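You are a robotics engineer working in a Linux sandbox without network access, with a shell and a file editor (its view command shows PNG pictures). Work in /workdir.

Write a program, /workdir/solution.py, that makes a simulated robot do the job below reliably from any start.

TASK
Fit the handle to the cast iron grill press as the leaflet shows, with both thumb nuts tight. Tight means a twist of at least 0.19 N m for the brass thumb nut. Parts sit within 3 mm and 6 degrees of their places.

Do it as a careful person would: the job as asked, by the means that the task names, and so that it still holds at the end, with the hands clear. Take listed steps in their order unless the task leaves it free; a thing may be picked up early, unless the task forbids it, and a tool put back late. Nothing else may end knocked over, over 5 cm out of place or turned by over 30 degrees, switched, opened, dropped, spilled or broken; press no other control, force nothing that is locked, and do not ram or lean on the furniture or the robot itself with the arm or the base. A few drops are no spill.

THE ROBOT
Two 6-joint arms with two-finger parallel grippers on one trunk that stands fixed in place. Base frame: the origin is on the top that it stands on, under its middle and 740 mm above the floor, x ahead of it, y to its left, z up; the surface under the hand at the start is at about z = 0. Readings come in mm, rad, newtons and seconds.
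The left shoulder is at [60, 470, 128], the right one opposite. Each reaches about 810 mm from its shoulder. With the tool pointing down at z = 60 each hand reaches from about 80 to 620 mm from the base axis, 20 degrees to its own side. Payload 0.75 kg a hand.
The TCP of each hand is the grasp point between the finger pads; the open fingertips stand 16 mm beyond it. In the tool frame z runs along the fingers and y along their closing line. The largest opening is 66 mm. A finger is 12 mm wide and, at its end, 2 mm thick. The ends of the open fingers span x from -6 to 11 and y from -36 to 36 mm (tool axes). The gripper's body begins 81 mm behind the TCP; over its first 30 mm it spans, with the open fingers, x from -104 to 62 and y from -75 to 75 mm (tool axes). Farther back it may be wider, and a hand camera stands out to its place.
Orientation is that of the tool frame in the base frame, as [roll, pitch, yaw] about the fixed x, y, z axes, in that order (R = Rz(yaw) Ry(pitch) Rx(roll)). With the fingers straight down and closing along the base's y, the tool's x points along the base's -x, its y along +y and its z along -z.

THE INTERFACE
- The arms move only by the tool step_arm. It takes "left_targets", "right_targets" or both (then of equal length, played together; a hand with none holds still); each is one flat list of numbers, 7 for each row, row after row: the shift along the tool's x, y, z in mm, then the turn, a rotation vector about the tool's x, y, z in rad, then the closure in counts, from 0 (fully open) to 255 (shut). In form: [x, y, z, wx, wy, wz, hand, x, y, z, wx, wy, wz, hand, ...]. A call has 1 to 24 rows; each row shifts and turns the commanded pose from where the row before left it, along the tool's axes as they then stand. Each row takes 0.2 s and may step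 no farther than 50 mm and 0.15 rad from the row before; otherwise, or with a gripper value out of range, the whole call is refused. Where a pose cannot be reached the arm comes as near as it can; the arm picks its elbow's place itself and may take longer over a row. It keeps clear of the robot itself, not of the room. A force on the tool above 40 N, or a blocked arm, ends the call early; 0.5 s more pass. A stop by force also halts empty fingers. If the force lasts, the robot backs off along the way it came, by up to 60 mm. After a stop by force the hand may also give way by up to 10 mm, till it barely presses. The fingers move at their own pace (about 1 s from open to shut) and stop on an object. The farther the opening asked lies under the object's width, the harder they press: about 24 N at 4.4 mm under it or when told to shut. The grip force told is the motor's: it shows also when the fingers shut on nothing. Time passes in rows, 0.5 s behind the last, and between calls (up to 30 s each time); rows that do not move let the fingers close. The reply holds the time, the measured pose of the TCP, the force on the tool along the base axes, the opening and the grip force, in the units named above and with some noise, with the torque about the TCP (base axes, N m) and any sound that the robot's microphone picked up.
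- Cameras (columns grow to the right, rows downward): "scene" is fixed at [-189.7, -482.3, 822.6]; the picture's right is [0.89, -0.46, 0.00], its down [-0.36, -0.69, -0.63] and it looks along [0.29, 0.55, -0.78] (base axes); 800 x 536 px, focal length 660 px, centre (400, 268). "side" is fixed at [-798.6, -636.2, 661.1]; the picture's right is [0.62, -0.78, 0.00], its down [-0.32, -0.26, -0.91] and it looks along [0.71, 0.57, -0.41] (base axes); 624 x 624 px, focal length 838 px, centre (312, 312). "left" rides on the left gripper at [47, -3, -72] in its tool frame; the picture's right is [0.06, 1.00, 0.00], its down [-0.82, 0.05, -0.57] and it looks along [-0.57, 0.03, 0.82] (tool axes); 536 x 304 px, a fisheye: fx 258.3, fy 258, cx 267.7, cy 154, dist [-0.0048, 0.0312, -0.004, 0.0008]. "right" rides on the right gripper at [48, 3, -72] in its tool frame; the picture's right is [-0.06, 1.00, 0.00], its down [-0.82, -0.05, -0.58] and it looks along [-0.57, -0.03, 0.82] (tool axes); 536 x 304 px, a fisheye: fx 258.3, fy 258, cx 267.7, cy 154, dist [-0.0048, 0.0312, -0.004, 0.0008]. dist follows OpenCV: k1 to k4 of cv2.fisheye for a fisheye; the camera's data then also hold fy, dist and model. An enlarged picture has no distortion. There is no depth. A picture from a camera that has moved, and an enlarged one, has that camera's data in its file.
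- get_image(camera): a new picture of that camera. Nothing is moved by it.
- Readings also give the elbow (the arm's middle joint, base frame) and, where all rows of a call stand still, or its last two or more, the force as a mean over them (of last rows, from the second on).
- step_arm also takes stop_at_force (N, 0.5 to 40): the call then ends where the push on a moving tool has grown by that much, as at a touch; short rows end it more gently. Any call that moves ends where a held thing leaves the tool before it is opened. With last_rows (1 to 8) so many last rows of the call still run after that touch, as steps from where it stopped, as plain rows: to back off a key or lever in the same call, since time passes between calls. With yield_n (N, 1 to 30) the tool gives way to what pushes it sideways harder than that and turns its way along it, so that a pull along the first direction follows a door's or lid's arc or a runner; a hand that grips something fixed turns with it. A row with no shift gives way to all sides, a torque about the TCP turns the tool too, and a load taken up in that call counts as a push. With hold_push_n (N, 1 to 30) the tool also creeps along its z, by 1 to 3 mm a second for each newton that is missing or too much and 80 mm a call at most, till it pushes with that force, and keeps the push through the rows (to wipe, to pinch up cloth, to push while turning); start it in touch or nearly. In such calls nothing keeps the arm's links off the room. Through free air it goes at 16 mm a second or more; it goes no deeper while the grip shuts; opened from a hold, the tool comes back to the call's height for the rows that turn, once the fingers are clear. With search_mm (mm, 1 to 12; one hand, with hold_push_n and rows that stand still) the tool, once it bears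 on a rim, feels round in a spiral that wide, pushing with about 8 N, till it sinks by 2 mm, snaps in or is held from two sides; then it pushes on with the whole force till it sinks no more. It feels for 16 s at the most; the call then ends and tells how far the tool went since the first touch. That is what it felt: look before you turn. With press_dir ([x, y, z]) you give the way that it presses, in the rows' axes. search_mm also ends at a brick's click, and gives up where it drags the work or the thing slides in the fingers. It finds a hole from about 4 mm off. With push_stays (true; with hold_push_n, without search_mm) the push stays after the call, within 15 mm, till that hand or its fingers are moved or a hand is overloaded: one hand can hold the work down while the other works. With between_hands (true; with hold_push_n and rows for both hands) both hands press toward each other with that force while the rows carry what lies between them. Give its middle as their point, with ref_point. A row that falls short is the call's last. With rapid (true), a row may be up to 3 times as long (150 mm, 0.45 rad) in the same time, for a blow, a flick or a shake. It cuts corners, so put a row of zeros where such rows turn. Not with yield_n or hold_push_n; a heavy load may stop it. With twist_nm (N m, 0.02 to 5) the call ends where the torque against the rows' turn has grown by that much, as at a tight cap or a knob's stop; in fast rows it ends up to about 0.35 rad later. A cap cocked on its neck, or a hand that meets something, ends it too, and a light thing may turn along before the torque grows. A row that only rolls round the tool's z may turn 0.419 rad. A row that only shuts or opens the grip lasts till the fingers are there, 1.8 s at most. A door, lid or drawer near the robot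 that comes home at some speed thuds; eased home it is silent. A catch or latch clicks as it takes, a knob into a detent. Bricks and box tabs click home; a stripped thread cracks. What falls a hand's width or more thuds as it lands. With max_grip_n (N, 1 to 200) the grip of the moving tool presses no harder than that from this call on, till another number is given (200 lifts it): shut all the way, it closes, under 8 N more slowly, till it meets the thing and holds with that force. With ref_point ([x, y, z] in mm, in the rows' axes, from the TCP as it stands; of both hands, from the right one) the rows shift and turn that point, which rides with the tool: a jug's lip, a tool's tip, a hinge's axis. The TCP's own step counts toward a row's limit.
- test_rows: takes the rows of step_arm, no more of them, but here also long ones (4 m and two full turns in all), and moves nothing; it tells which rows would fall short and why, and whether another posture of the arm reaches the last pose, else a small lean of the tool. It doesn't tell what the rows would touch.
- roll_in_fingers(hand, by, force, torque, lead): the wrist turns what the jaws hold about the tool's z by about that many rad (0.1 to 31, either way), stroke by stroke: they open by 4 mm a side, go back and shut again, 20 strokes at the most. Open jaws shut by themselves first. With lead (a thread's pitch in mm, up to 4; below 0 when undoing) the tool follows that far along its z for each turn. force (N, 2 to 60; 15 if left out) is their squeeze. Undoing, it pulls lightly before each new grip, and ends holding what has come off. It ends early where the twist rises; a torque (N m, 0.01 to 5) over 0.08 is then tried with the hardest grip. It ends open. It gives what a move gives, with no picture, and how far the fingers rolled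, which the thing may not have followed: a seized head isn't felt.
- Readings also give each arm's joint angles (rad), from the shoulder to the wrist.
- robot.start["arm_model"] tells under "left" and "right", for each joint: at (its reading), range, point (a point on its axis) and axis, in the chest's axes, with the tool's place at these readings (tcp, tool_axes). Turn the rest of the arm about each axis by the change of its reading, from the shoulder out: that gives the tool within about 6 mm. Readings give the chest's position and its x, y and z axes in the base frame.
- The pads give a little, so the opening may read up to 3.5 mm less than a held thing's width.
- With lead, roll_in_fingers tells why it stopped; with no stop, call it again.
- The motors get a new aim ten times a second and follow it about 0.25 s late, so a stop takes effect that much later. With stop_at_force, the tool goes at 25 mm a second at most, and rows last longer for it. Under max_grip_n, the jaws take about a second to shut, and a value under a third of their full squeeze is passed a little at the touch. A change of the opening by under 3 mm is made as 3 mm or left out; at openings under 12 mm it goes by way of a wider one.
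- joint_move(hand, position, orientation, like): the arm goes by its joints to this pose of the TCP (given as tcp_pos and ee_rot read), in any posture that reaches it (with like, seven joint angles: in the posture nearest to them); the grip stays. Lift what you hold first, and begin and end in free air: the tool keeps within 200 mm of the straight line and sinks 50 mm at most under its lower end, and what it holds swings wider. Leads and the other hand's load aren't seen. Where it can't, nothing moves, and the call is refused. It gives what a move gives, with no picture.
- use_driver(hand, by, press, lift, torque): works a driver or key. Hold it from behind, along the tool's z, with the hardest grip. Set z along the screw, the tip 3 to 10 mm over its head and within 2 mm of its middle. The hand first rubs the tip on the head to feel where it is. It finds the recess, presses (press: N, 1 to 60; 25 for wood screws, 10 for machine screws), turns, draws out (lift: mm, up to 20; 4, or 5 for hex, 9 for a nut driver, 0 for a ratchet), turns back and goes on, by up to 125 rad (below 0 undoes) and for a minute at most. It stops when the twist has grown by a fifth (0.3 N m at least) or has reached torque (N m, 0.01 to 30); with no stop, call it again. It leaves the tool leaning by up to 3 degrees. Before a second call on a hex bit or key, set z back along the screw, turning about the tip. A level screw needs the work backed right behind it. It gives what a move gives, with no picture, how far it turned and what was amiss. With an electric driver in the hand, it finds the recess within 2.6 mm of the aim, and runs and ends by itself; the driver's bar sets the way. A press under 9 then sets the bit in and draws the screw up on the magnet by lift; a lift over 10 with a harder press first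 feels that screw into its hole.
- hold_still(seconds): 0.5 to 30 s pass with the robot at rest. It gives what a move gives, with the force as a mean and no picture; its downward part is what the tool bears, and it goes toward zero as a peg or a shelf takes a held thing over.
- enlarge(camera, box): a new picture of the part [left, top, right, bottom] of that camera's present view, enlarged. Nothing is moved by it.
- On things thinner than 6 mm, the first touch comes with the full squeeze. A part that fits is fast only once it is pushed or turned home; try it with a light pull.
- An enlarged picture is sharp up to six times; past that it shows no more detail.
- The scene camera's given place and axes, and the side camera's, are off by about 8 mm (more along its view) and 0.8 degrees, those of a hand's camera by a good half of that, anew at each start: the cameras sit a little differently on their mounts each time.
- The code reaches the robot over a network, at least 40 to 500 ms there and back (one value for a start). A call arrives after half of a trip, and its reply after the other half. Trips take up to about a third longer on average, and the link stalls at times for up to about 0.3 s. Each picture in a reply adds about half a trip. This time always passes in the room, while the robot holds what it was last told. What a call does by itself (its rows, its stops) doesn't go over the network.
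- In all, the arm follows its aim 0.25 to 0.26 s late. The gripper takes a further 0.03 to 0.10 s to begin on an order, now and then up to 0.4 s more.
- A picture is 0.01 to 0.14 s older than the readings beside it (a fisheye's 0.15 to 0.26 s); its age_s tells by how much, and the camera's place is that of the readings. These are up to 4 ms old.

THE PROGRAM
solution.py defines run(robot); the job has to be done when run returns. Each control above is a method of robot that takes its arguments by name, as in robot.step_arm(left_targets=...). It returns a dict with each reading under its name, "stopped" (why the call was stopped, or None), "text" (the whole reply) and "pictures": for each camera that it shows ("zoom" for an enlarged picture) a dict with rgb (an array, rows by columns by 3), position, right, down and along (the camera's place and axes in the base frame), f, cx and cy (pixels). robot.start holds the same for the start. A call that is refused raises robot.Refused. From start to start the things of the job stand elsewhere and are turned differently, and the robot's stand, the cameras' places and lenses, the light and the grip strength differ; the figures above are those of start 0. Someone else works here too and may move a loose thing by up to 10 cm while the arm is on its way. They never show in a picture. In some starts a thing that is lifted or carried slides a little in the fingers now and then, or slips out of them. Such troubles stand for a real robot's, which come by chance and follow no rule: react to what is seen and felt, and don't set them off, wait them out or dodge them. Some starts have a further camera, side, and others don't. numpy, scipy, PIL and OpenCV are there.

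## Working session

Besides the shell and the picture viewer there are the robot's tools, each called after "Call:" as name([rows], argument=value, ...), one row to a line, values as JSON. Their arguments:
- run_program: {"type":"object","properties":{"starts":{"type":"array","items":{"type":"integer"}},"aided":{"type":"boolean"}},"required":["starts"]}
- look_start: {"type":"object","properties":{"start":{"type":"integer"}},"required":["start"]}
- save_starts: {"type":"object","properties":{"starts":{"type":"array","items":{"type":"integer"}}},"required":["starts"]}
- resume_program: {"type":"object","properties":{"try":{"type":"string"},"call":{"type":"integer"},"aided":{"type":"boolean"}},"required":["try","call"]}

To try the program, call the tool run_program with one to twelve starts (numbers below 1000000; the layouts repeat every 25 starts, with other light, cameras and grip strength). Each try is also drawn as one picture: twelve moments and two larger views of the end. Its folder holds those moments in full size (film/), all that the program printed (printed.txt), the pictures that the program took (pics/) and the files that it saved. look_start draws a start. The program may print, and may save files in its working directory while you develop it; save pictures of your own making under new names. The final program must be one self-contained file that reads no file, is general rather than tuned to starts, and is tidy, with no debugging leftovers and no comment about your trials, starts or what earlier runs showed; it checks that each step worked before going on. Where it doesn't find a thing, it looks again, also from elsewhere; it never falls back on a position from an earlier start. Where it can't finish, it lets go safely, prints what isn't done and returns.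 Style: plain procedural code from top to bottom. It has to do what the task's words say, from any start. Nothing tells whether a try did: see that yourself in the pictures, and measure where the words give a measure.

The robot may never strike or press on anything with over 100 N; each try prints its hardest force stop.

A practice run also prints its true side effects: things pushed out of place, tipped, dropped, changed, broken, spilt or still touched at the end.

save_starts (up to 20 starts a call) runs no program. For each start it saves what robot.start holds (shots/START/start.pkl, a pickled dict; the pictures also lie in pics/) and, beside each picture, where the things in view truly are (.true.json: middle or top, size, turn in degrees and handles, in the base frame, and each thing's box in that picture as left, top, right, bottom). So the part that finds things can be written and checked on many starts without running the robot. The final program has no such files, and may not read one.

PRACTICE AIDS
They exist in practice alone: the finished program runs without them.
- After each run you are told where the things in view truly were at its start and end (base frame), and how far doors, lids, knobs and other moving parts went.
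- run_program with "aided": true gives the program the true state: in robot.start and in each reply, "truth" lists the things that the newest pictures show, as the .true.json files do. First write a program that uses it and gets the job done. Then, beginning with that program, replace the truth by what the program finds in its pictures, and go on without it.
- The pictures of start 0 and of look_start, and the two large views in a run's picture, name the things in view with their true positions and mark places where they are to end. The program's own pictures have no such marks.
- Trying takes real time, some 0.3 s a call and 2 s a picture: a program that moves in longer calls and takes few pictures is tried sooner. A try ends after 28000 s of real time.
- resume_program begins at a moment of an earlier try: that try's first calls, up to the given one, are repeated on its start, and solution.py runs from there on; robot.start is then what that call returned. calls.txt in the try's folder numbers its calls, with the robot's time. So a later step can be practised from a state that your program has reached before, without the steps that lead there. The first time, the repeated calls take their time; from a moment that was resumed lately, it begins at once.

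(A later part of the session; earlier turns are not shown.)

```bash
cd /workdir && wc -l src/*.py dev/*.py && cat src/00_head.py src/10_geometry.py src/20_arm.py
```

```text
    67 src/00_head.py
    89 src/10_geometry.py
   284 src/20_arm.py
   247 src/30_pictures.py
   219 src/40_table.py
   204 src/50_parts.py
    98 src/60_plate.py
   181 src/70_job.py
     7 dev/a1.py
    22 dev/a2.py
    17 dev/a3.py
    27 dev/a4.py
    32 dev/a5.py
    17 dev/a6.py
    14 dev/a7.py
    14 dev/b1.py
    22 dev/b2.py
    20 dev/b3.py
    45 dev/b4.py
    39 dev/b5.py
    24 dev/b6.py
     7 dev/b7.py
    15 dev/b8.py
     5 dev/c1.py
    21 dev/c2.py
     9 dev/c3.py
    16 dev/c4.py
    17 dev/c5.py
    18 dev/c6.py
     8 dev/c7.py
    10 dev/c8.py
    10 dev/c9.py
    14 dev/ck.py
    26 dev/d1.py
    15 dev/d2.py
     9 dev/d3.py
    22 dev/e1.py
    43 dev/e10.py
    10 dev/e11.py
    15 dev/e12.py
    23 dev/e2.py
    27 dev/e3.py
    26 dev/e4.py
    54 dev/e5.py
    36 dev/e6.py
    21 dev/e7.py
    13 dev/e8.py
    17 dev/e9.py
    24 dev/kin.py
    43 dev/lib0.py
    41 dev/log.py
    66 dev/mock.py
    13 dev/mont.py
    28 dev/off.py
    16 dev/plot.py
     7 dev/t1.py
     6 dev/texts.py
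     7 dev/truths.py
    90 dev/v0.py
  2537 total
"""Fit the handle to the cast iron grill press: standoffs, handle, thumb nuts.

Each hand first calibrates itself and its camera by looking at the plate. Parts are found by
their edges, measured again just before they are gripped and once more in the fingers, and
every step is checked by sight or by feel.

Lengths are in mm, angles in rad, places in the base frame. A pose is a 4 x 4 matrix. A part's
own frame has its origin in the middle of its underside and z along its holes.
"""
from collections import namedtuple
from itertools import product
from types import SimpleNamespace

import cv2
import numpy as np
from scipy import ndimage
from scipy.spatial.transform import Rotation

HANDS = ("left", "right")
SIDE = {"left": 1, "right": -1}
UP = np.array([0.0, 0.0, 1.0])
DEG = np.pi / 180

# Shapes: half length and width, corner radius, height, where the side wall ends below, holes along x,
# and by how much the holes, or else the whole, stand out in a picture.
Shape = namedtuple("Shape", "name half corner top skirt holes contrast")
PLATE = Shape("plate", (95, 51.9), 13.9, 9, 2, (), 0.8)
STANDOFF = Shape("standoff", (8, 8), 8, 36, 0.5, (0,), 0.3)
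HANDLE = Shape("handle", (72, 15), 0.5, 22, 0.5, (-48, 48), 0.3)
NUT = Shape("nut", (11.8, 11.8), 11.8, 15, 6.5, (0,), 0.3)
STUD = Shape("stud", (3, 3), 3, 86.4, 16, (), 0)
TRAYS = {"left": Shape("tray", (95, 85), 0, 14, 0, (), 0.45), "right": Shape("tray", (75, 85), 0, 14, 0, (), 0.45)}
PARTS = {"left": (HANDLE, STANDOFF), "right": (NUT,)}
BEVEL, HOLE = 0.6, 3.9
STUD_TOP = 86.4
STANDOFF_SEAT, HANDLE_SEAT, NUT_SEAT = 16.0, 52.0, 74.0
NUT_REST = 80.0  # a nut slides down this far before its thread takes
TIGHT = 0.19  # N m
PLATE_GYRATION = 75.0  # how far from its middle the plate seems to rub on the table
TRAY_FLOOR, TRAY_WALL = 4.0, 4.0
LEAFLET_SLOPE = 60 * DEG

# The arms.
JOINTS = [0, 1, 3, 4, 5, 6]
WAIST_LIMIT = 1.335  # the robot refuses to swing an arm farther inward
# Command less reading of each joint after it has moved down, and up: friction and weight.
# It changes as the upper arm reaches out and as the tool leans.
JOINT_LAG = np.array([[-0.30, -1.08, -1.08, -0.12, -0.18, -0.37], [0.30, -0.02, -0.02, 0.12, 0.14, 0.37]]) * DEG
LAG_BY_REACH = np.array([[0, -1.24, 0, 0, 0, 0], [0, -0.64, 0, 0, 0, 0]]) * DEG
LAG_BY_LEAN = np.array([0, -0.37, 0, -0.6, -0.3, 0]) * DEG
JOINT_JITTER = np.array([0.08, 0.12, 0.13, 0.08, 0.12, 0.15]) * DEG
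OPEN = 66.0
TRAVEL_HEIGHT = 145.0
NUT_PADS, NUT_GAP = np.array([0, 0, 11.5]), 33.0  # where in the tool a nut is turned, and the gap between strokes
STROKE = 5.6

S = SimpleNamespace()  # all that is known about the robot and the table


class Mishap(Exception):
    """Something went wrong that another attempt may set right."""


class Unfinished(Exception):
    """A step of the job could not be done."""


# ---------------------------------------------------------------- geometry

def turn(vector):
    return cv2.Rodrigues(np.asarray(vector, float))[0]


def turn_vector(matrix):
    return Rotation.from_matrix(matrix).as_rotvec()


def pose(position=(0, 0, 0), rotation=np.eye(3)):
    result = np.eye(4)
    result[:3, :3], result[:3, 3] = rotation, position
    return result


def inverse(T):
    return pose(-T[:3, :3].T @ T[:3, 3], T[:3, :3].T)


def apply(T, points):
    return np.asarray(points, float) @ T[:3, :3].T + T[:3, 3]


def shifted(T, by):
    return pose(T[:3, 3] + by, T[:3, :3])


def unit(vectors):
    return vectors / (np.linalg.norm(vectors, axis=-1, keepdims=True) + 1e-12)


def from_axes(position, axes):
    u, _, vt = np.linalg.svd(np.array(axes, float).T)
    return pose(position, u @ vt)


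def flat_pose(x, y, yaw, z=0.0):
    return pose((x, y, z), turn(UP * yaw))


def pointing(yaw, lean=0.0):
    """The tool pointing down; a lean takes the wrist away from the camera's side."""
    return turn(UP * yaw) @ turn([0, lean, 0]) @ np.diag([-1.0, 1.0, -1.0])


def yaw_of(T):
    return np.arctan2(T[1, 0], T[0, 0])


def yaw_and_lean(tool):
    yaw = np.arctan2(-tool[0, 1], tool[1, 1])
    return yaw, np.arctan2(-tool[:3, 2] @ turn(UP * yaw)[:, 0], -tool[2, 2])


def is_round(shape):
    return shape.corner == shape.half[0]


def outline(half, corner, spacing):
    """Points round a rectangle with rounded corners, at z = 0, and their outward normals."""
    points, normals = [], []
    for k in range(4):
        R = turn(UP * k * np.pi / 2)
        a, b = half[k % 2] - corner, half[1 - k % 2] - corner
        count = int(2 * b / spacing)
        for s in (np.arange(count) + 0.5) / max(count, 1):
            points.append(R @ [a + corner, b * (2 * s - 1), 0])
            normals.append(R[:, 0])
        count = round(corner * np.pi / 2 / spacing)
        for s in (np.arange(count) + 0.5) / max(count, 1):
            normal = turn(UP * s * np.pi / 2)[:, 0]
            points.append(R @ ([a, b, 0] + corner * normal))
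            normals.append(R @ normal)
    return np.array(points), np.array(normals)


def rim(points, normals, z):
    """An outline at a height as edges: pairs of a point and the next one along it."""
    points = points + UP * np.reshape(z, (-1, 1))
    return np.stack([points, points + 0.1 * np.cross(UP, normals)], 1)


def line(start, end, count):
    """A straight line as edges."""
    points = np.linspace(start, end, count)
    return np.stack([points, points + 0.1 * unit(points[-1] - points[0])], 1)


# ---------------------------------------------------------------- the arms' model

# A hand's calibration: joint offsets, shift and turn of its camera on the tool,
# shift of its shoulder, and the sag of four joints under their weight.
OFFSET, MOUNT, SHOULDER, SAG = slice(0, 6), slice(6, 12), slice(12, 15), slice(15, 19)
CALIBRATION_SPREAD = np.r_[np.array([2, 1, 1.5, 4, 4, 3]) * DEG, 6, 4, 7, [0.5 * DEG] * 3,
                           [1.5] * 3, np.array([0.4, 0.5, 0.4, 0.4]) * DEG]
SLOT = {"left": slice(0, 19), "right": slice(19, 38)}
PLACE = slice(38, 41)  # the plate's x, y and yaw are estimated along with them


def forward(hand, q):
    """The tool's pose at these joint angles, with each joint's axis and a point on it."""
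    arm = S.arm[hand]
    R, t, axes, points = np.eye(3), S.chest, [], []
    for axis, point, angle in zip(arm.axes, arm.points, q - arm.rest):
        axes.append(R @ axis)
        points.append(R @ point + t)
        step = turn(axis * angle)
        t, R = t + R @ (point - step @ point), R @ step
    return pose(t, R) @ arm.tool, np.array(axes), np.array(points)


def jacobian(hand, q, point):
    _, axes, points = forward(hand, q)
    return np.vstack([np.cross(axes, point - points).T, axes.T])


def true_pose(hand, q, state=None):
    """Where the tool really is when the joints read q."""
    c = (S.state if state is None else state)[SLOT[hand]]
    T, axes, points = forward(hand, q)
    arms = np.array([(points[4] - points[1]) / 500, (points[4] - points[2]) / 300, T[:3, 2], T[:3, 2]])
    sag = np.r_[0, c[SAG] * (axes[1:5] * np.cross(UP, arms)).sum(1), 0]
    return shifted(forward(hand, q + c[OFFSET] + sag)[0], c[SHOULDER])


def solve_joints(hand, target, q, true=True):
    """Joint readings that bring the tool to the target, starting from q; and what is left over."""
    weight = np.array([1, 1, 1, 300, 300, 300])
    for _ in range(30):
        T = true_pose(hand, q) if true else forward(hand, q)[0]
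        error = weight * np.r_[target[:3, 3] - T[:3, 3], turn_vector(target[:3, :3] @ T[:3, :3].T)]
        if np.abs(error).max() < 0.01:
            break
        J = weight[:, None] * jacobian(hand, q, T[:3, 3])
        step = np.linalg.solve(J.T @ J + 30 * np.eye(6), J.T @ error)
        q = q + step * min(1, 0.4 / np.abs(step).max())
    return q, np.abs(error).max()


def read_pose(hand):
    rotation = Rotation.from_euler("xyz", S.reply[hand + "_ee_rot"]).as_matrix()
    return pose(S.reply[hand + "_tcp_pos"], rotation)


def joints_now(hand):
    rough = np.array(S.reply[hand + "_joint angles"])[JOINTS]
    return solve_joints(hand, read_pose(hand), rough, true=False)[0]


def tool_now(hand):
    return true_pose(hand, joints_now(hand))


def joints_for(hand, target):
    """Joint readings for a true pose, in the elbow-up posture."""
    wrist = target[:3, 3] - 200 * target[:3, 2] - S.arm[hand].points[0]
    bearing = np.arctan2(wrist[1], wrist[0])
    q = np.array([bearing * S.arm[hand].axes[0][2], 0.1, 1.4, 0, 1.6, 0])
    T, axes, _ = forward(hand, q)
    q[5] = np.arctan2(np.cross(T[:3, 1], target[:3, 1]) @ axes[5], T[:3, 1] @ target[:3, 1])
    q, error = solve_joints(hand, target, q)
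    q[5] = (q[5] + np.pi) % (2 * np.pi) - np.pi
    return q, error


def waist_margin(hand, target):
    """How many mm the wrist could still swing inward at this pose."""
    c = S.state[SLOT[hand]]
    wrist = target[:3, 3] - 200 * target[:3, 2] - S.arm[hand].points[0] - c[SHOULDER]
    waist = np.arctan2(wrist[1], wrist[0]) * S.arm[hand].axes[0][2] - c[OFFSET][0]
    return (WAIST_LIMIT - JOINT_LAG[1, 0] - waist) * np.hypot(*wrist[:2])


def stretch(hand, target):
    """By how many mm the wrist is farther from the shoulder than where the arm moves finely."""
    return max(0, np.linalg.norm(target[:3, 3] - 200 * target[:3, 2] - S.arm[hand].points[1] - S.chest) - 490)


def reachable(hand, target):
    q, error = joints_for(hand, target)
    low, high = S.arm[hand].limits.T
    wrist = forward(hand, q)[2][4] - S.arm[hand].points[0]
    return (error < 0.1 and waist_margin(hand, target) > 0 and np.hypot(*wrist[:2]) > 130
            and min(q[2], q[4]) > 0.4 and np.minimum(q - low, high - q).min() > 0.08)


# ---------------------------------------------------------------- moving

def call(name, **arguments):
    reply = getattr(S.robot, name)(**arguments)
    if "left_tcp_pos" in reply:
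        S.reply = reply
    return reply


def holds(hand, shape):
    return -3 < finger_gap(hand) - 2 * shape.half[1] < 1


def check_grip(hand):
    if hand in S.held and ("left the tool" in S.reply["text"] or not holds(hand, S.held[hand].shape)):
        S.command[hand] = read_pose(hand)
        raise Mishap(f"the {S.held.pop(hand).shape.name} slipped out of the fingers")


def lag_at(hand, q):
    """The middle and half the width of the band of commands within which friction holds each joint at q."""
    T, axes, points = forward(hand, q)
    reach, lean = axes[1] @ np.cross(UP, points[2] - points[1]) / 300, axes @ np.cross(UP, T[:3, 2])
    low, high = S.lag[hand] + LAG_BY_REACH * reach + LAG_BY_LEAN * lean
    return (high + low) / 2, (high - low) / 2


def pin(hand):
    """In free air, tell the arm where to stand outright, so that its commanded pose is known."""
    q = joints_now(hand) + lag_at(hand, joints_now(hand))[0]
    q[0] = min(q[0], WAIST_LIMIT - 0.005)
    T = forward(hand, q)[0]
    try:
        call("joint_move", hand=hand, position=T[:3, 3].tolist(), like=np.insert(q, 2, 0).tolist(),
             orientation=Rotation.from_matrix(T[:3, :3]).as_euler("xyz").tolist())
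        S.command[hand] = T
    except S.robot.Refused:
        return
    check_grip(hand)


def play(hand, rows, end, **options):
    """Play rows that lead to this commanded pose. False if the arm stopped or fell short."""
    S.command[hand] = end
    for first in range(0, len(rows), 7 * 24):
        reply = call("step_arm", **{hand + "_targets": np.round(rows[first:first + 7 * 24], 7).tolist()}, **options)
        check_grip(hand)
        if reply["stopped"] or "out of reach" in reply["text"]:
            S.command[hand] = read_pose(hand)
            return False
    return True


def wrist_angle(hand):
    return -SIDE[hand] * joints_now(hand)[5]


def roll(hand, by, pace=0.41, **options):
    """Turn the wrist alone, clockwise as seen from above, pace rad a row."""
    count = int(abs(by) / pace) + 1
    return play(hand, [0, 0, 0, 0, 0, by / count, S.grip[hand]] * count, S.command[hand] @ flat_pose(0, 0, by), **options)


def send(hand, commands, **options):
    """Play commanded joint angles, a row or more for each."""
    rows, last = [], S.command[hand]
    for q in commands:
        T = forward(hand, np.r_[min(q[0], WAIST_LIMIT), q[1:]])[0]
        way, spin = T[:3, 3] - last[:3, 3], turn_vector(last[:3, :3].T @ T[:3, :3])
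        count = int(max(np.linalg.norm(way) / 48, np.linalg.norm(spin) / 0.145)) + 1
        for k in range(count):
            R = last[:3, :3] @ turn(spin * k / count)
            rows += [*(R.T @ way / count), *(spin / count), S.grip[hand]]
        last = T
    return play(hand, rows, last, **options)


def drive(hand, path, learn=False, **options):
    """Take the joints through a path of readings, leading each by its friction, and ease off at the end.

    In free air the lag that is left teaches how much lead the joints need.
    """
    q, side, commands = joints_now(hand), np.zeros(6), []
    for after in path:
        side = np.clip(side + (after - q) / (0.05 * DEG), -1, 1)
        middle, band = lag_at(hand, after)
        commands.append(after + middle + side * band)
        q = after
    if not send(hand, commands + [commands[-1], q + middle], **options):
        return False
    if learn and commands[-1][0] < WAIST_LIMIT:
        short = np.clip(q - joints_now(hand), -0.5 * DEG, 0.5 * DEG) * ((np.abs(side) == 1) | (band > 0.45 * DEG))
        S.lag[hand] += short * (0.2 + 0.2 * np.array([side < 0, side > 0]))
        S.lag[hand] = np.clip(S.lag[hand], JOINT_LAG - 0.8 * DEG, JOINT_LAG + 0.8 * DEG)
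    return True


def move(hand, *targets, pace=30.0, **options):
    """Take the tool along straight lines through true poses, pace mm a row."""
    q = joints_now(hand)
    start, path = true_pose(hand, q), []
    for target in targets:
        first, last = q, joints_for(hand, target)[0]
        count = int(max(np.linalg.norm(target[:3, 3] - start[:3, 3]) / pace,
                        np.abs(last - first).max() / min(0.13, pace / 150))) + 1
        for s in np.arange(1, count + 1) / count:
            blend = first + s * (last - first)
            between = pose(start[:3, 3] + s * (target[:3, 3] - start[:3, 3]), true_pose(hand, blend)[:3, :3])
            q, error = solve_joints(hand, between, blend)
            q = blend if error > 0.1 else q
            path.append(q)
        start = target
    return drive(hand, path, **options)


def rise(hand, height):
    move(hand, shifted(tool_now(hand), UP * height), pace=10)


def climb(hand):
    if tool_now(hand)[2, 3] < TRAVEL_HEIGHT - 10:
        rise(hand, TRAVEL_HEIGHT - tool_now(hand)[2, 3])


def park(hand):
    climb(hand)
    pin(hand)
    move(hand, pose([240, SIDE[hand] * 420, 250], pointing(0)))
    S.working = None


def travel(hand, target):
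    """Up, across and down to the target, once the other hand is out of the way."""
    if S.working not in (hand, None):
        park(S.working)
    S.working = hand
    climb(hand)
    pin(hand)
    over = [shifted(target, UP * (TRAVEL_HEIGHT - target[2, 3]))] if target[2, 3] < TRAVEL_HEIGHT - 5 else []
    return move(hand, *over, target)


def set_fingers(hand, gap):
    S.grip[hand] = int(round(255 * (1 - min(gap, OPEN) / OPEN)))
    call("step_arm", **{hand + "_targets": [0, 0, 0, 0, 0, 0, S.grip[hand]]})


def finger_gap(hand):
    return S.reply[hand + "_finger_gap"]


def pose_error(hand, target, point):
    """How far a point of the tool is from where the target pose puts it, and the turn that is missing."""
    T = tool_now(hand)
    return np.r_[apply(target, point) - apply(T, point), turn_vector(target[:3, :3] @ T[:3, :3].T)]


def nudge(hand, target, point, tolerance, **options):
    """One small step toward the target, by as few joints as will do: each that moves adds jitter."""
    q = joints_now(hand)
    error = pose_error(hand, target, point) / tolerance
    J = jacobian(hand, q, apply(true_pose(hand, q), point)) / tolerance[:, None]
    best = np.inf, np.zeros(6)
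    for used in map(np.array, list(product((False, True), repeat=6))[1:]):
        step = np.zeros(6)
        step[used] = np.linalg.lstsq(J[:, used], error, rcond=None)[0]
        cost = ((error - J @ step) ** 2).sum() + ((J * JOINT_JITTER)[:, used] ** 2).sum()
        if cost < best[0] and (step[0] <= 0 or q[0] + step[0] < WAIST_LIMIT - JOINT_LAG[1, 0]):
            best = cost, step
    count = int(abs(error[2] * tolerance[2]) / 3) + 1
    return drive(hand, [q + best[1] * (k + 1) / count for k in range(count)], **options)


def tolerances(sideways, height, tilt, twist):
    return np.array([sideways, sideways, height, tilt * DEG, tilt * DEG, twist * DEG])


def settle(hand, target, point, tolerance, tries=10):
    """In free air, nudge till a point of the tool is where the target pose puts it. Tells the worst miss."""
    for attempt in range(tries + 1):
        error = pose_error(hand, target, point) / tolerance
        miss = max(np.hypot(*error[:2]), abs(error[2]), np.hypot(*error[3:5]), abs(error[5]))
        if miss < 1 + 0.1 * attempt or attempt == tries or not nudge(hand, target, point, tolerance, learn=True):
            return miss
```

```bash
cd /workdir && cat src/40_table.py src/50_parts.py
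```

```text
# ---------------------------------------------------------------- what is in the way

def plate_pose():
    return flat_pose(*S.state[PLACE])


def seat(stud, z, plate=None):
    """The pose at a height on a stud (1 or -1, along the plate's x), or midway between the two (0)."""
    return (plate_pose() if plate is None else plate) @ pose([stud * HANDLE.holes[1], 0, z])


def block(T, half, low, high):
    return inverse(T @ pose(UP * (low + high) / 2)), np.r_[half, (high - low) / 2]


def leaflet_block(nearer=0):
    """Till the leaflet has been found, it is taken to stand right behind the plate."""
    foot = S.leaflet
    if foot is None:
        corners = apply(plate_pose(), outline(PLATE.half, PLATE.corner, 10)[0])
        foot = pose([corners[:, 0].max() + 20, 0, 0])
    return block(foot @ pose([-nearer, 0, 0], turn([0, -LEAFLET_SLOPE, 0])), (310, 420), -150, 0)


def surroundings():
    """The robot's mast, the leaflet and the trays' walls, as blocks."""
    blocks = [block(np.eye(4), (48, 48), 0, 100), block(pose([-40, 0, 0]), (65, 30), 0, 600), leaflet_block()]
    for hand, T in S.trays.items():
        half = np.array(TRAYS[hand].half)
        for axis, side in product((0, 1), (1, -1)):
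            along = np.arange(3) == axis
            wall = T @ pose(along * side * (half[axis] - TRAY_WALL / 2))
            blocks.append(block(wall, np.where(along[:2], TRAY_WALL / 2, half), 0, TRAYS[hand].top))
    return blocks


def things(but=None, plate=True):
    """All that stands on the table."""
    blocks = [block(part.pose, part.shape.half, 0, part.shape.top) for part in S.loose if part is not but]
    if plate:
        blocks += [block(plate_pose(), PLATE.half, 0, PLATE.top)]
        blocks += [block(seat(stud, 0), (2, 2), 0, STUD_TOP) for stud in (1, -1)]
    return blocks + surroundings()


def obstacles(but=None):
    """All that the gripper must keep clear of."""
    floors = [block(T, TRAYS[hand].half, 0, TRAY_FLOOR) for hand, T in S.trays.items()]
    return things(but) + floors + [block(np.eye(4), (2000, 2000), -100, 0)]


def distances(points, blocks):
    """From each point to the nearest block; below zero inside one."""
    beyond = np.array([np.abs(apply(into, points)) - half for into, half in blocks])
    return (np.linalg.norm(np.maximum(beyond, 0), axis=2) + np.minimum(beyond.max(2), 0)).min(0)


def clearance(tool, gap, blocks):
    """The room round the gripper at this pose, beyond what is owed to errors."""
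    finger = np.array([[x, y, 16 - back] for back in (0, 5, 11, 20, 32, 46, 60, 76)
                       for x in (-1.5 - 0.4 * back, 3.5, 9 + 0.17 * back) for y in (0, 2 + 0.47 * back)])
    body = list(product(np.linspace(-104, 62, 9), np.linspace(-75, 75, 7), (-81, -111)))
    wrist = list(product((-55, 55), (-55, 55), (-170, -240)))
    points = np.vstack(on_fingers(finger, gap) + [body, wrist])
    return (distances(apply(tool, points), blocks) - np.minimum(1 + 0.07 * (16 - points[:, 2]), 10)).min()


def viewpoint(hand, centre, yaw, lean, distance, ahead):
    """The free pose nearest to the wished one from which the camera sees a place, so many degrees off the tool's z."""
    blocks, camera = obstacles(), camera_on_tool(hand, S.state)[:3, 3]
    asides = (25, -25) if hand in S.held and S.held[hand].shape is HANDLE else (0, 12, -12)
    changes = product((0, 25, -25, 50, -50, 90, -90), (0, 8, -8, 16, -16, 28, -28), asides, (0, 30, 70))
    for swing, tip, aside, back in sorted(changes, key=lambda c: np.linalg.norm(np.divide(c, (3, 1, 1, 3)))):
        R = pointing(yaw + swing * DEG, lean + tip * DEG)
        sight = unit(np.array([-np.tan(ahead * DEG), np.tan(aside * DEG), 1]))
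        tool = pose(centre - R @ (sight * (distance + back) + camera), R)
        if waist_margin(hand, tool) > 3 and clearance(tool, OPEN, blocks) > 15 and reachable(hand, tool):
            return tool
    return None


def go_to_look(hand, centre, yaw, lean, distance, ahead=20):
    tool = viewpoint(hand, centre, yaw, lean, distance, ahead)
    if tool is not None and hand not in S.held and S.grip[hand]:
        climb(hand)
        set_fingers(hand, OPEN)
    return tool is not None and travel(hand, tool)


# ---------------------------------------------------------------- calibration, plate and leaflet

def begin(robot):
    S.robot, S.reply = robot, robot.start
    S.chest = UP * robot.start["chest position"][2]
    S.state = np.zeros(41)
    S.spread = np.diag(np.r_[CALIBRATION_SPREAD, CALIBRATION_SPREAD, 1, 1, 1] ** 2)
    S.arm, S.command, S.grip, S.lag, S.mount, S.lens, S.last_look = ({} for _ in range(7))
    for hand in HANDS:
        model = robot.start["arm_model"][hand]
        pick = {key: np.array(model[key], float)[JOINTS] for key in ("axis", "point", "at", "range")}
        S.arm[hand] = SimpleNamespace(axes=unit(pick["axis"]), points=pick["point"], rest=pick["at"],
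                                      limits=pick["range"], tool=from_axes(model["tcp"], model["tool_axes"]))
        S.command[hand] = forward(hand, pick["at"])[0]
        S.mount[hand] = inverse(S.command[hand]) @ given_pose(robot.start["pictures"][hand])
        S.lens[hand] = make_view(robot.start["pictures"][hand])
        S.grip[hand], S.lag[hand], S.last_look[hand] = 0, JOINT_LAG.copy(), pick["at"]
    S.working, S.leaflet, S.trays, S.loose, S.held = None, None, {}, [], {}
    S.nut_height, S.stopped = {}, False


def forget(which, spread):
    """Drop what is known of some numbers of the state, but for this spread."""
    S.spread[which], S.spread[:, which] = 0, 0
    S.spread[which, which] = np.diag(np.square(spread))


def spot_plate(view):
    """Places (x, y, yaw) at which the plate may be in a picture, best first; each yaw the nearer to the known one."""
    known = S.state[PLACE][2]
    return [np.r_[T[:2, 3], known + (yaw_of(T) - known + np.pi / 2) % np.pi - np.pi / 2]
            for score, T in search(view, PLATE, np.array([200, 0, 0]), 300)[:3] if score > 0.25]


def allow_for_drift(view):
    """The joints' offsets change a little with the posture."""
    offsets = np.arange(len(S.state))[SLOT[view.hand]][OFFSET]
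    S.spread[offsets, offsets] += 0.002 ** 2 * np.abs(view.q - S.last_look[view.hand]).sum()
    S.last_look[view.hand] = view.q


def plate_in_camera(view, state):
    return inverse(camera_pose(view, state)) @ flat_pose(*state[PLACE])


def fit_plate(view, place, least=15):
    """Update the calibration and the plate's place from its outline, first taken to be at this place."""
    allow_for_drift(view)
    guess = np.r_[S.state[:PLACE.start], place]
    fit = fit_edges(view, tone(view.log, PLATE), part_edges(PLATE, plate_in_camera(view, guess)),
                    lambda x: plate_in_camera(view, x), S.state, S.spread, guess, (12, 8, 5, 3, 2, 2), 0.25)
    good = fit.share > 0.8 and fit.count > least and fit.surprise < 6
    hand = view.hand; note("plate", hand, good, round(fit.share, 2), fit.count, round(fit.surprise, 1), fit.x[SLOT[hand]][:6] / DEG, fit.x[SLOT[hand]][6:9], fit.x[38:40], round(fit.x[40] / DEG, 2))
    if good:
        S.state, S.spread = fit.x, fit.spread
    return good


def fit_stud(hand, stud):
    """Update the calibration and the plate's place from a close picture of a stud's tip."""
    view = take_close(hand, seat(stud, STUD_TOP - 4)[:3, 3], 20)
    allow_for_drift(view)
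    centre = np.array([stud * HANDLE.holes[1], 0, 0])
    camera = inverse(plate_in_camera(view, S.state))[:3, 3] - centre
    ring, sideways = outline((1, 1), 1, 0.2)[0], unit(np.cross(UP, camera))
    far = ring[ring @ camera < 3]
    edges = [rim(centre + 2 * ring, ring, STUD_TOP), rim(centre + 3 * far, far, STUD_TOP - 1)]
    edges += [line(foot + UP * (STUD_TOP - 2), foot + UP * (STUD_TOP - 12), 8)
              for foot in (centre + 3 * sideways, centre - 3 * sideways)]
    scale = view.focal[0] / np.linalg.norm(camera - UP * STUD_TOP)
    fit = fit_edges(view, view.log, np.vstack(edges), lambda x: plate_in_camera(view, x), S.state, S.spread,
                    S.state, (4, 3, 2), 0.04, noise=1.5, roam=4 * scale)
    good = fit.share > 0.65 and fit.count > 30 and fit.surprise < 6
    note("stud", stud, good, round(fit.share, 2), fit.count, round(fit.surprise, 1), apply(plate_in_camera(view, fit.x), centre + UP * STUD_TOP) - apply(plate_in_camera(view, S.state), centre + UP * STUD_TOP))
    if good:
        S.state, S.spread = fit.x, fit.spread
    return good


def fit_fingers(hand):
    """Update the camera's place on the tool from the outline of the fingertips."""
    view = take_close(hand, apply(tool_now(hand), [0, 0, 10]), 45)
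    edges = []
    for side, tip in zip((1, -1), on_fingers(FINGER_TIP, view.gap)):
        edges += [line(a + 0.1 * (b - a), b + 0.1 * (a - b), 8) for a, b in zip(tip[::side], tip[::side][1:])]
    fit = fit_edges(view, view.whole.mean(2), np.vstack(edges), lambda x: inverse(camera_on_tool(hand, x)),
                    S.state, S.spread, S.state, (20, 12, 6, 3), 0.25, noise=2.5)
    note("fingers", hand, round(fit.share, 2), fit.count, round(fit.surprise, 1), S.state[SLOT[hand]][6:9], fit.x[SLOT[hand]][6:9])
    if fit.share > 0.7 and fit.surprise < 6:
        S.state, S.spread = fit.x, fit.spread


def calibrate(hand):
    """Look at the plate from all round. Tells the pictures, or None if they don't agree."""
    S.state[SLOT[hand]] = 0
    forget(SLOT[hand], CALIBRATION_SPREAD)
    looks, views = [(20, 25, 310), (-40, 5, 250), (-90, 0, 240), (60, 35, 250), (115, 20, 230), (170, -10, 260),
                    (5, 10, 220)], []
    for _ in range(len(looks) + 3):
        yaw, lean, distance = looks.pop(0)
        seen = go_to_look(hand, plate_pose()[:3, 3], SIDE[hand] * yaw * DEG, lean * DEG, distance)
        view = take(hand)
        places = spot_plate(view) if len(views) < 3 else [S.state[PLACE]]
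        if seen and any(fit_plate(view, place, 40) for place in places):
            views.append(view)
        else:
            looks.append((yaw + 15, lean, distance + 20))
        if not looks:
            break
    return views if len(views) >= 6 else None


def find_leaflet(views):
    """The foot of the sloping plane ahead of the plate on which the pictures agree."""
    across, up = np.meshgrid(np.arange(-170, 170, 4.0), np.arange(10, 150, 4.0))
    sheet = np.dstack([up * np.cos(LEAFLET_SLOPE), across, up * np.sin(LEAFLET_SLOPE)])
    greys = [view.log.mean(2) for view in views]
    prints = [np.clip(cv2.GaussianBlur(g, (0, 0), 1.5) - cv2.GaussianBlur(g, (0, 0), 4), -0.1, 0.1) for g in greys]
    cameras = [inverse(camera_pose(view)) for view in views]

    def agreement(foot):
        seen = np.nan_to_num([sample(image, pixels(view, apply(camera @ flat_pose(*foot), sheet)))
                              for view, image, camera in zip(views, prints, cameras)])
        return (seen.sum(0) ** 2 - (seen ** 2).sum(0)).sum()

    x, y = S.state[PLACE][:2]
    x, y, yaw = max(product(x + np.arange(50, 260, 5), [y], np.arange(-21, 22, 3) * DEG), key=agreement)
    return flat_pose(*max(product(x + np.arange(-4, 5), [y], yaw + np.arange(-2, 3) * DEG), key=agreement))


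# ---------------------------------------------------------------- the loose parts

def top_of(part):
    return apply(part.pose, UP * part.shape.top)


def footprint(shape, T, z):
    return apply(T, outline(shape.half, shape.corner, 5)[0] + UP * z)


def standing(x, y, yaw):
    """The pose of a part that stands there, in a tray or on the table."""
    inside = [(np.abs(apply(inverse(T), [x, y, 0])[:2]) < TRAYS[hand].half).all() for hand, T in S.trays.items()]
    return flat_pose(x, y, yaw, TRAY_FLOOR * any(inside))


def refit(view, shape, T, roam):
    """The pose of a part or tray on the table as a picture shows it, and the share of its edges that fit."""
    fit = fit_part(view, view.log, shape, inverse(camera_pose(view)) @ T,
                   (4, 4, 1.0, 0.01, 0.01, 0.01 if is_round(shape) else 3), roam)
    return T @ fit.change, fit.share * (fit.count > 25)


def look_over(hand, centre, distance):
    """Look at a place on this hand's side, and bring what is known of the tray and the parts there up to date."""
    if not go_to_look(hand, centre, 0, 20 * DEG, distance):
        return []
    view, level, reach = take_close(hand, centre, 400), centre * [1, 1, 0], 0.6 * distance
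    guesses = [T for score, T in search(view, TRAYS[hand], level, 250)[:1] if score > 0.4]
    for T in [S.trays[hand], *guesses] if hand in S.trays else guesses:
        T, share = refit(view, TRAYS[hand], T, 0)
        if share > 0.7:
            S.trays[hand] = flat_pose(*T[:2, 3], yaw_of(T))
            break
    taken, found = [leaflet_block(), block(plate_pose(), np.add(PLATE.half, 3), 0, 99)], []
    for shape in PARTS[hand]:
        for score, T in search(view, shape, level + 2 * UP, reach + 20)[:6]:
            if score > 0.45 and distances(footprint(shape, T, 2), taken).min() > -3:
                T, share = refit(view, shape, standing(*T[:2, 3], yaw_of(T)), 3)
                if score + share > 1.3:
                    found.append(SimpleNamespace(shape=shape, pose=T, score=score + share))
                    taken.append(block(T, shape.half, -10, 99))

    def gone(part):
        in_view = np.abs(part.pose[:3, 3] - level).max() < reach and shows(view, footprint(part.shape, part.pose, 10))
        return part.shape in PARTS[hand] and (in_view or distances([top_of(part)], taken)[0] < 3)

    S.loose = found + [part for part in S.loose if not gone(part)]
    note("look", hand, centre[:2], [(p.shape.name, p.pose[:3, 3].round(1).tolist(), round(float(p.score), 2)) for p in found], len(S.loose), S.trays[hand][:2, 3] if hand in S.trays else None)
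    return found


def search_spots(hand):
    return [np.array([x, SIDE[hand] * y, 0.0]) for x, y in
            ((120, 210), (210, 170), (40, 220), (120, 90), (130, 330), (300, 220), (-40, 170), (210, 0), (280, 330))]


def find(hand, shape):
    """A loose part of this shape, as seen just now from close by."""
    for spot in [None] + search_spots(hand):
        if spot is not None:
            look_over(hand, spot, 330)
        for known in sorted((part for part in S.loose if part.shape is shape), key=lambda part: -part.score)[:3]:
            for part in look_over(hand, top_of(known), 170 + shape.half[0] * 1.5):
                if part.shape is shape and np.linalg.norm(top_of(part) - top_of(known)) < 20:
                    return part
    raise Unfinished(f"no {shape.name} found")


# ---------------------------------------------------------------- grips

def grips(shape, leans):
    """Poses of the tool in a part's own frame, each with what speaks against it."""
    choices = {STANDOFF: [(0, 9, (3, 0, 6), 0)],
               HANDLE: [(x, depth, (3.5, 0, 10), abs(x) / 20 + (7 - depth) / 3)
                        for x in (0, 12, -12, 24, -24) for depth in (7, 4)],
               NUT: [(0, 4.3, (2.5, 0, 11), 0), (0, 3, (3, 0, 13), 0.8)],
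               STUD: [(0, 44, (3, 0, 8), 0)]}
    for lean, (x, depth, pad, cost) in product(leans, choices[shape]):
        R = pointing(0, lean * DEG)
        yield pose([x, 0, shape.top - depth] - R @ pad, R), cost + abs(lean) / 30


def stance(hand, shape, T, grip, blocks, spares=(7, 4.5, 3)):
    """The best way to have the open fingers round a part at pose T: merit, tool pose, gap, the part's extra yaw."""
    ways = []
    for yaw in np.arange(0, 360, 15 if is_round(shape) else 180) * DEG:
        tool = T @ flat_pose(0, 0, yaw) @ grip
        waist, cost = waist_margin(hand, tool), 0.3 * abs(yaw_and_lean(tool)[0]) + stretch(hand, tool) / 50
        for spare in spares if waist > 1 else ():
            gap = 2 * (shape.half[1] + spare)
            room = min(waist / 2, clearance(tool, gap, blocks), spare - 1.5)
            ways.append(SimpleNamespace(room=room, merit=min(room, 4) - cost, tool=tool, gap=gap, yaw=yaw))
    for way in sorted(ways, key=lambda way: -way.merit)[:12]:
        if reachable(hand, way.tool) and reachable(hand, shifted(way.tool, UP * 100)):
            return way
    return SimpleNamespace(room=-np.inf, merit=-np.inf)


def plan(hand, part, goal, leans):
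    """The best way to take a part so that it can be set down at the goal; None if there is none."""
    blocks, best, merit = obstacles(but=part), None, -np.inf
    for grip, cost in sorted(grips(part.shape, leans), key=lambda choice: choice[1]):
        taking = stance(hand, part.shape, part.pose, grip, blocks)
        if taking.room > 0 and taking.merit + 3 - cost > merit:
            setting = stance(hand, part.shape, goal, grip, blocks, (4.5,))
            if setting.room > 0 and taking.merit + setting.merit - cost > merit:
                best, merit = taking, taking.merit + setting.merit - cost
        if merit > 6.9 - cost:
            break
    return best


def measure_held(hand):
    """Find how the part really sits in the fingers."""
    part = S.held[hand]
    view = take_close(hand, apply(tool_now(hand), top_of(part)), 1.2 * part.shape.half[0] + 15)
    seen = inverse(camera_on_tool(hand, S.state)) @ part.pose
    best = SimpleNamespace(count=0, share=0)
    for tilt, slide in ((0, 0), (0, 4), (0, -4), (12, 0), (-12, 0), (0, 9), (25, 0), (-25, 0)):
        guess = pose(UP * (part.shape.top - slide), turn([0, tilt * DEG, 0])) @ pose(-UP * part.shape.top)
        fit = fit_part(view, view.whole, part.shape, seen @ guess, (3, 0.7, 2, 0.5, 4, 0.5), 7)
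        if fit.count > best.count:
            best, change = fit, guess @ fit.change
        if best.share > 0.75:
            break
    note("held", round(best.share, 2), best.count, tilt, slide, best.x, finger_gap(hand))
    if best.share < 0.5:
        raise Mishap(f"the {part.shape.name} is not seen in the fingers as it should be")
    part.pose = part.pose @ change


def pick(hand, part, way):
    """Look at a part once more from just above it, and take it up."""
    shape, centre = part.shape, apply(inverse(way.tool), top_of(part))
    set_fingers(hand, way.gap)
    travel(hand, shifted(way.tool, UP * 45))
    T, share = refit(take_close(hand, top_of(part), 1.2 * shape.half[0] + 20), shape, part.pose, 7)
    note("pick", shape.name, round(way.merit, 1), np.degrees(yaw_and_lean(way.tool)), way.gap, round(share, 2), T[:3, 3] - part.pose[:3, 3])
    if share < 0.55:
        raise Mishap(f"the {shape.name} is no longer where it was")
    tool = T @ inverse(part.pose) @ way.tool
    part.pose, close = T, tolerances(0.8, 1.2, 1, 1.5)
    move(hand, shifted(tool, UP * 24), pace=8)
    settle(hand, shifted(tool, UP * 24), centre, close)
    if not move(hand, tool, pace=6) or settle(hand, tool, centre, close, tries=4) > 3:
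        raise Mishap(f"the fingers did not get down round the {shape.name}")
    note("  down", pose_error(hand, tool, centre))
    set_fingers(hand, 0)
    if not holds(hand, shape):
        let_go(hand)
        raise Mishap(f"the fingers did not shut on the {shape.name} as they should")
    S.held[hand] = SimpleNamespace(shape=shape, pose=inverse(tool) @ T)
    S.loose = [other for other in S.loose if other is not part]
    rise(hand, 40)
    measure_held(hand)


def let_go(hand):
    S.held.pop(hand, None)
    set_fingers(hand, finger_gap(hand) + 10)


def free_spot(hand, part):
    """A pose near a part at which it would stand clear of all else, where the hand can take it from straight above."""
    blocks = things(but=part)
    spots = [standing(x, SIDE[hand] * y, yaw_of(part.pose)) for x in range(120, 300, 10) for y in range(110, 350, 10)]

    def merit(T):
        room = distances(footprint(part.shape, T, 3), blocks).min()
        return min(room, waist_margin(hand, T @ pose(UP * 20, pointing(0))), 28) - np.linalg.norm(T - part.pose) / 50

    return max(spots, key=merit)


def put_down(hand, goal):
    """Stand the held part at a free place."""
    part = S.held[hand]
    way = stance(hand, part.shape, goal, inverse(part.pose), obstacles(), (4.5,))
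    tool = way.tool if way.room > -np.inf else goal @ inverse(part.pose)
    travel(hand, shifted(tool, UP * 15))
    settle(hand, shifted(tool, UP * 15), part.pose[:3, 3], tolerances(2, 1, 1, 3))
    move(hand, shifted(tool, UP * -0.5), pace=3)
    let_go(hand)
    S.loose.append(SimpleNamespace(shape=part.shape, pose=goal, score=2))
    rise(hand, 45)


def fetch(hand, shape, goal):
    """Get a part into the fingers, gripped so that it can be set at the goal. One that is hard to reach is moved first."""
    for _ in range(3):
        part = find(hand, shape)
        way = plan(hand, part, goal, range(-30, 31, 6))
        if way:
            return pick(hand, part, way)
        spot = free_spot(hand, part)
        way = plan(hand, part, spot, range(-52, 53, 4))
        note("stage", spot[:3, 3], way and way.merit)
        if not way:
            break
        pick(hand, part, way)
        put_down(hand, spot)
    raise Mishap(f"there is no way to grip the {shape.name}")
```

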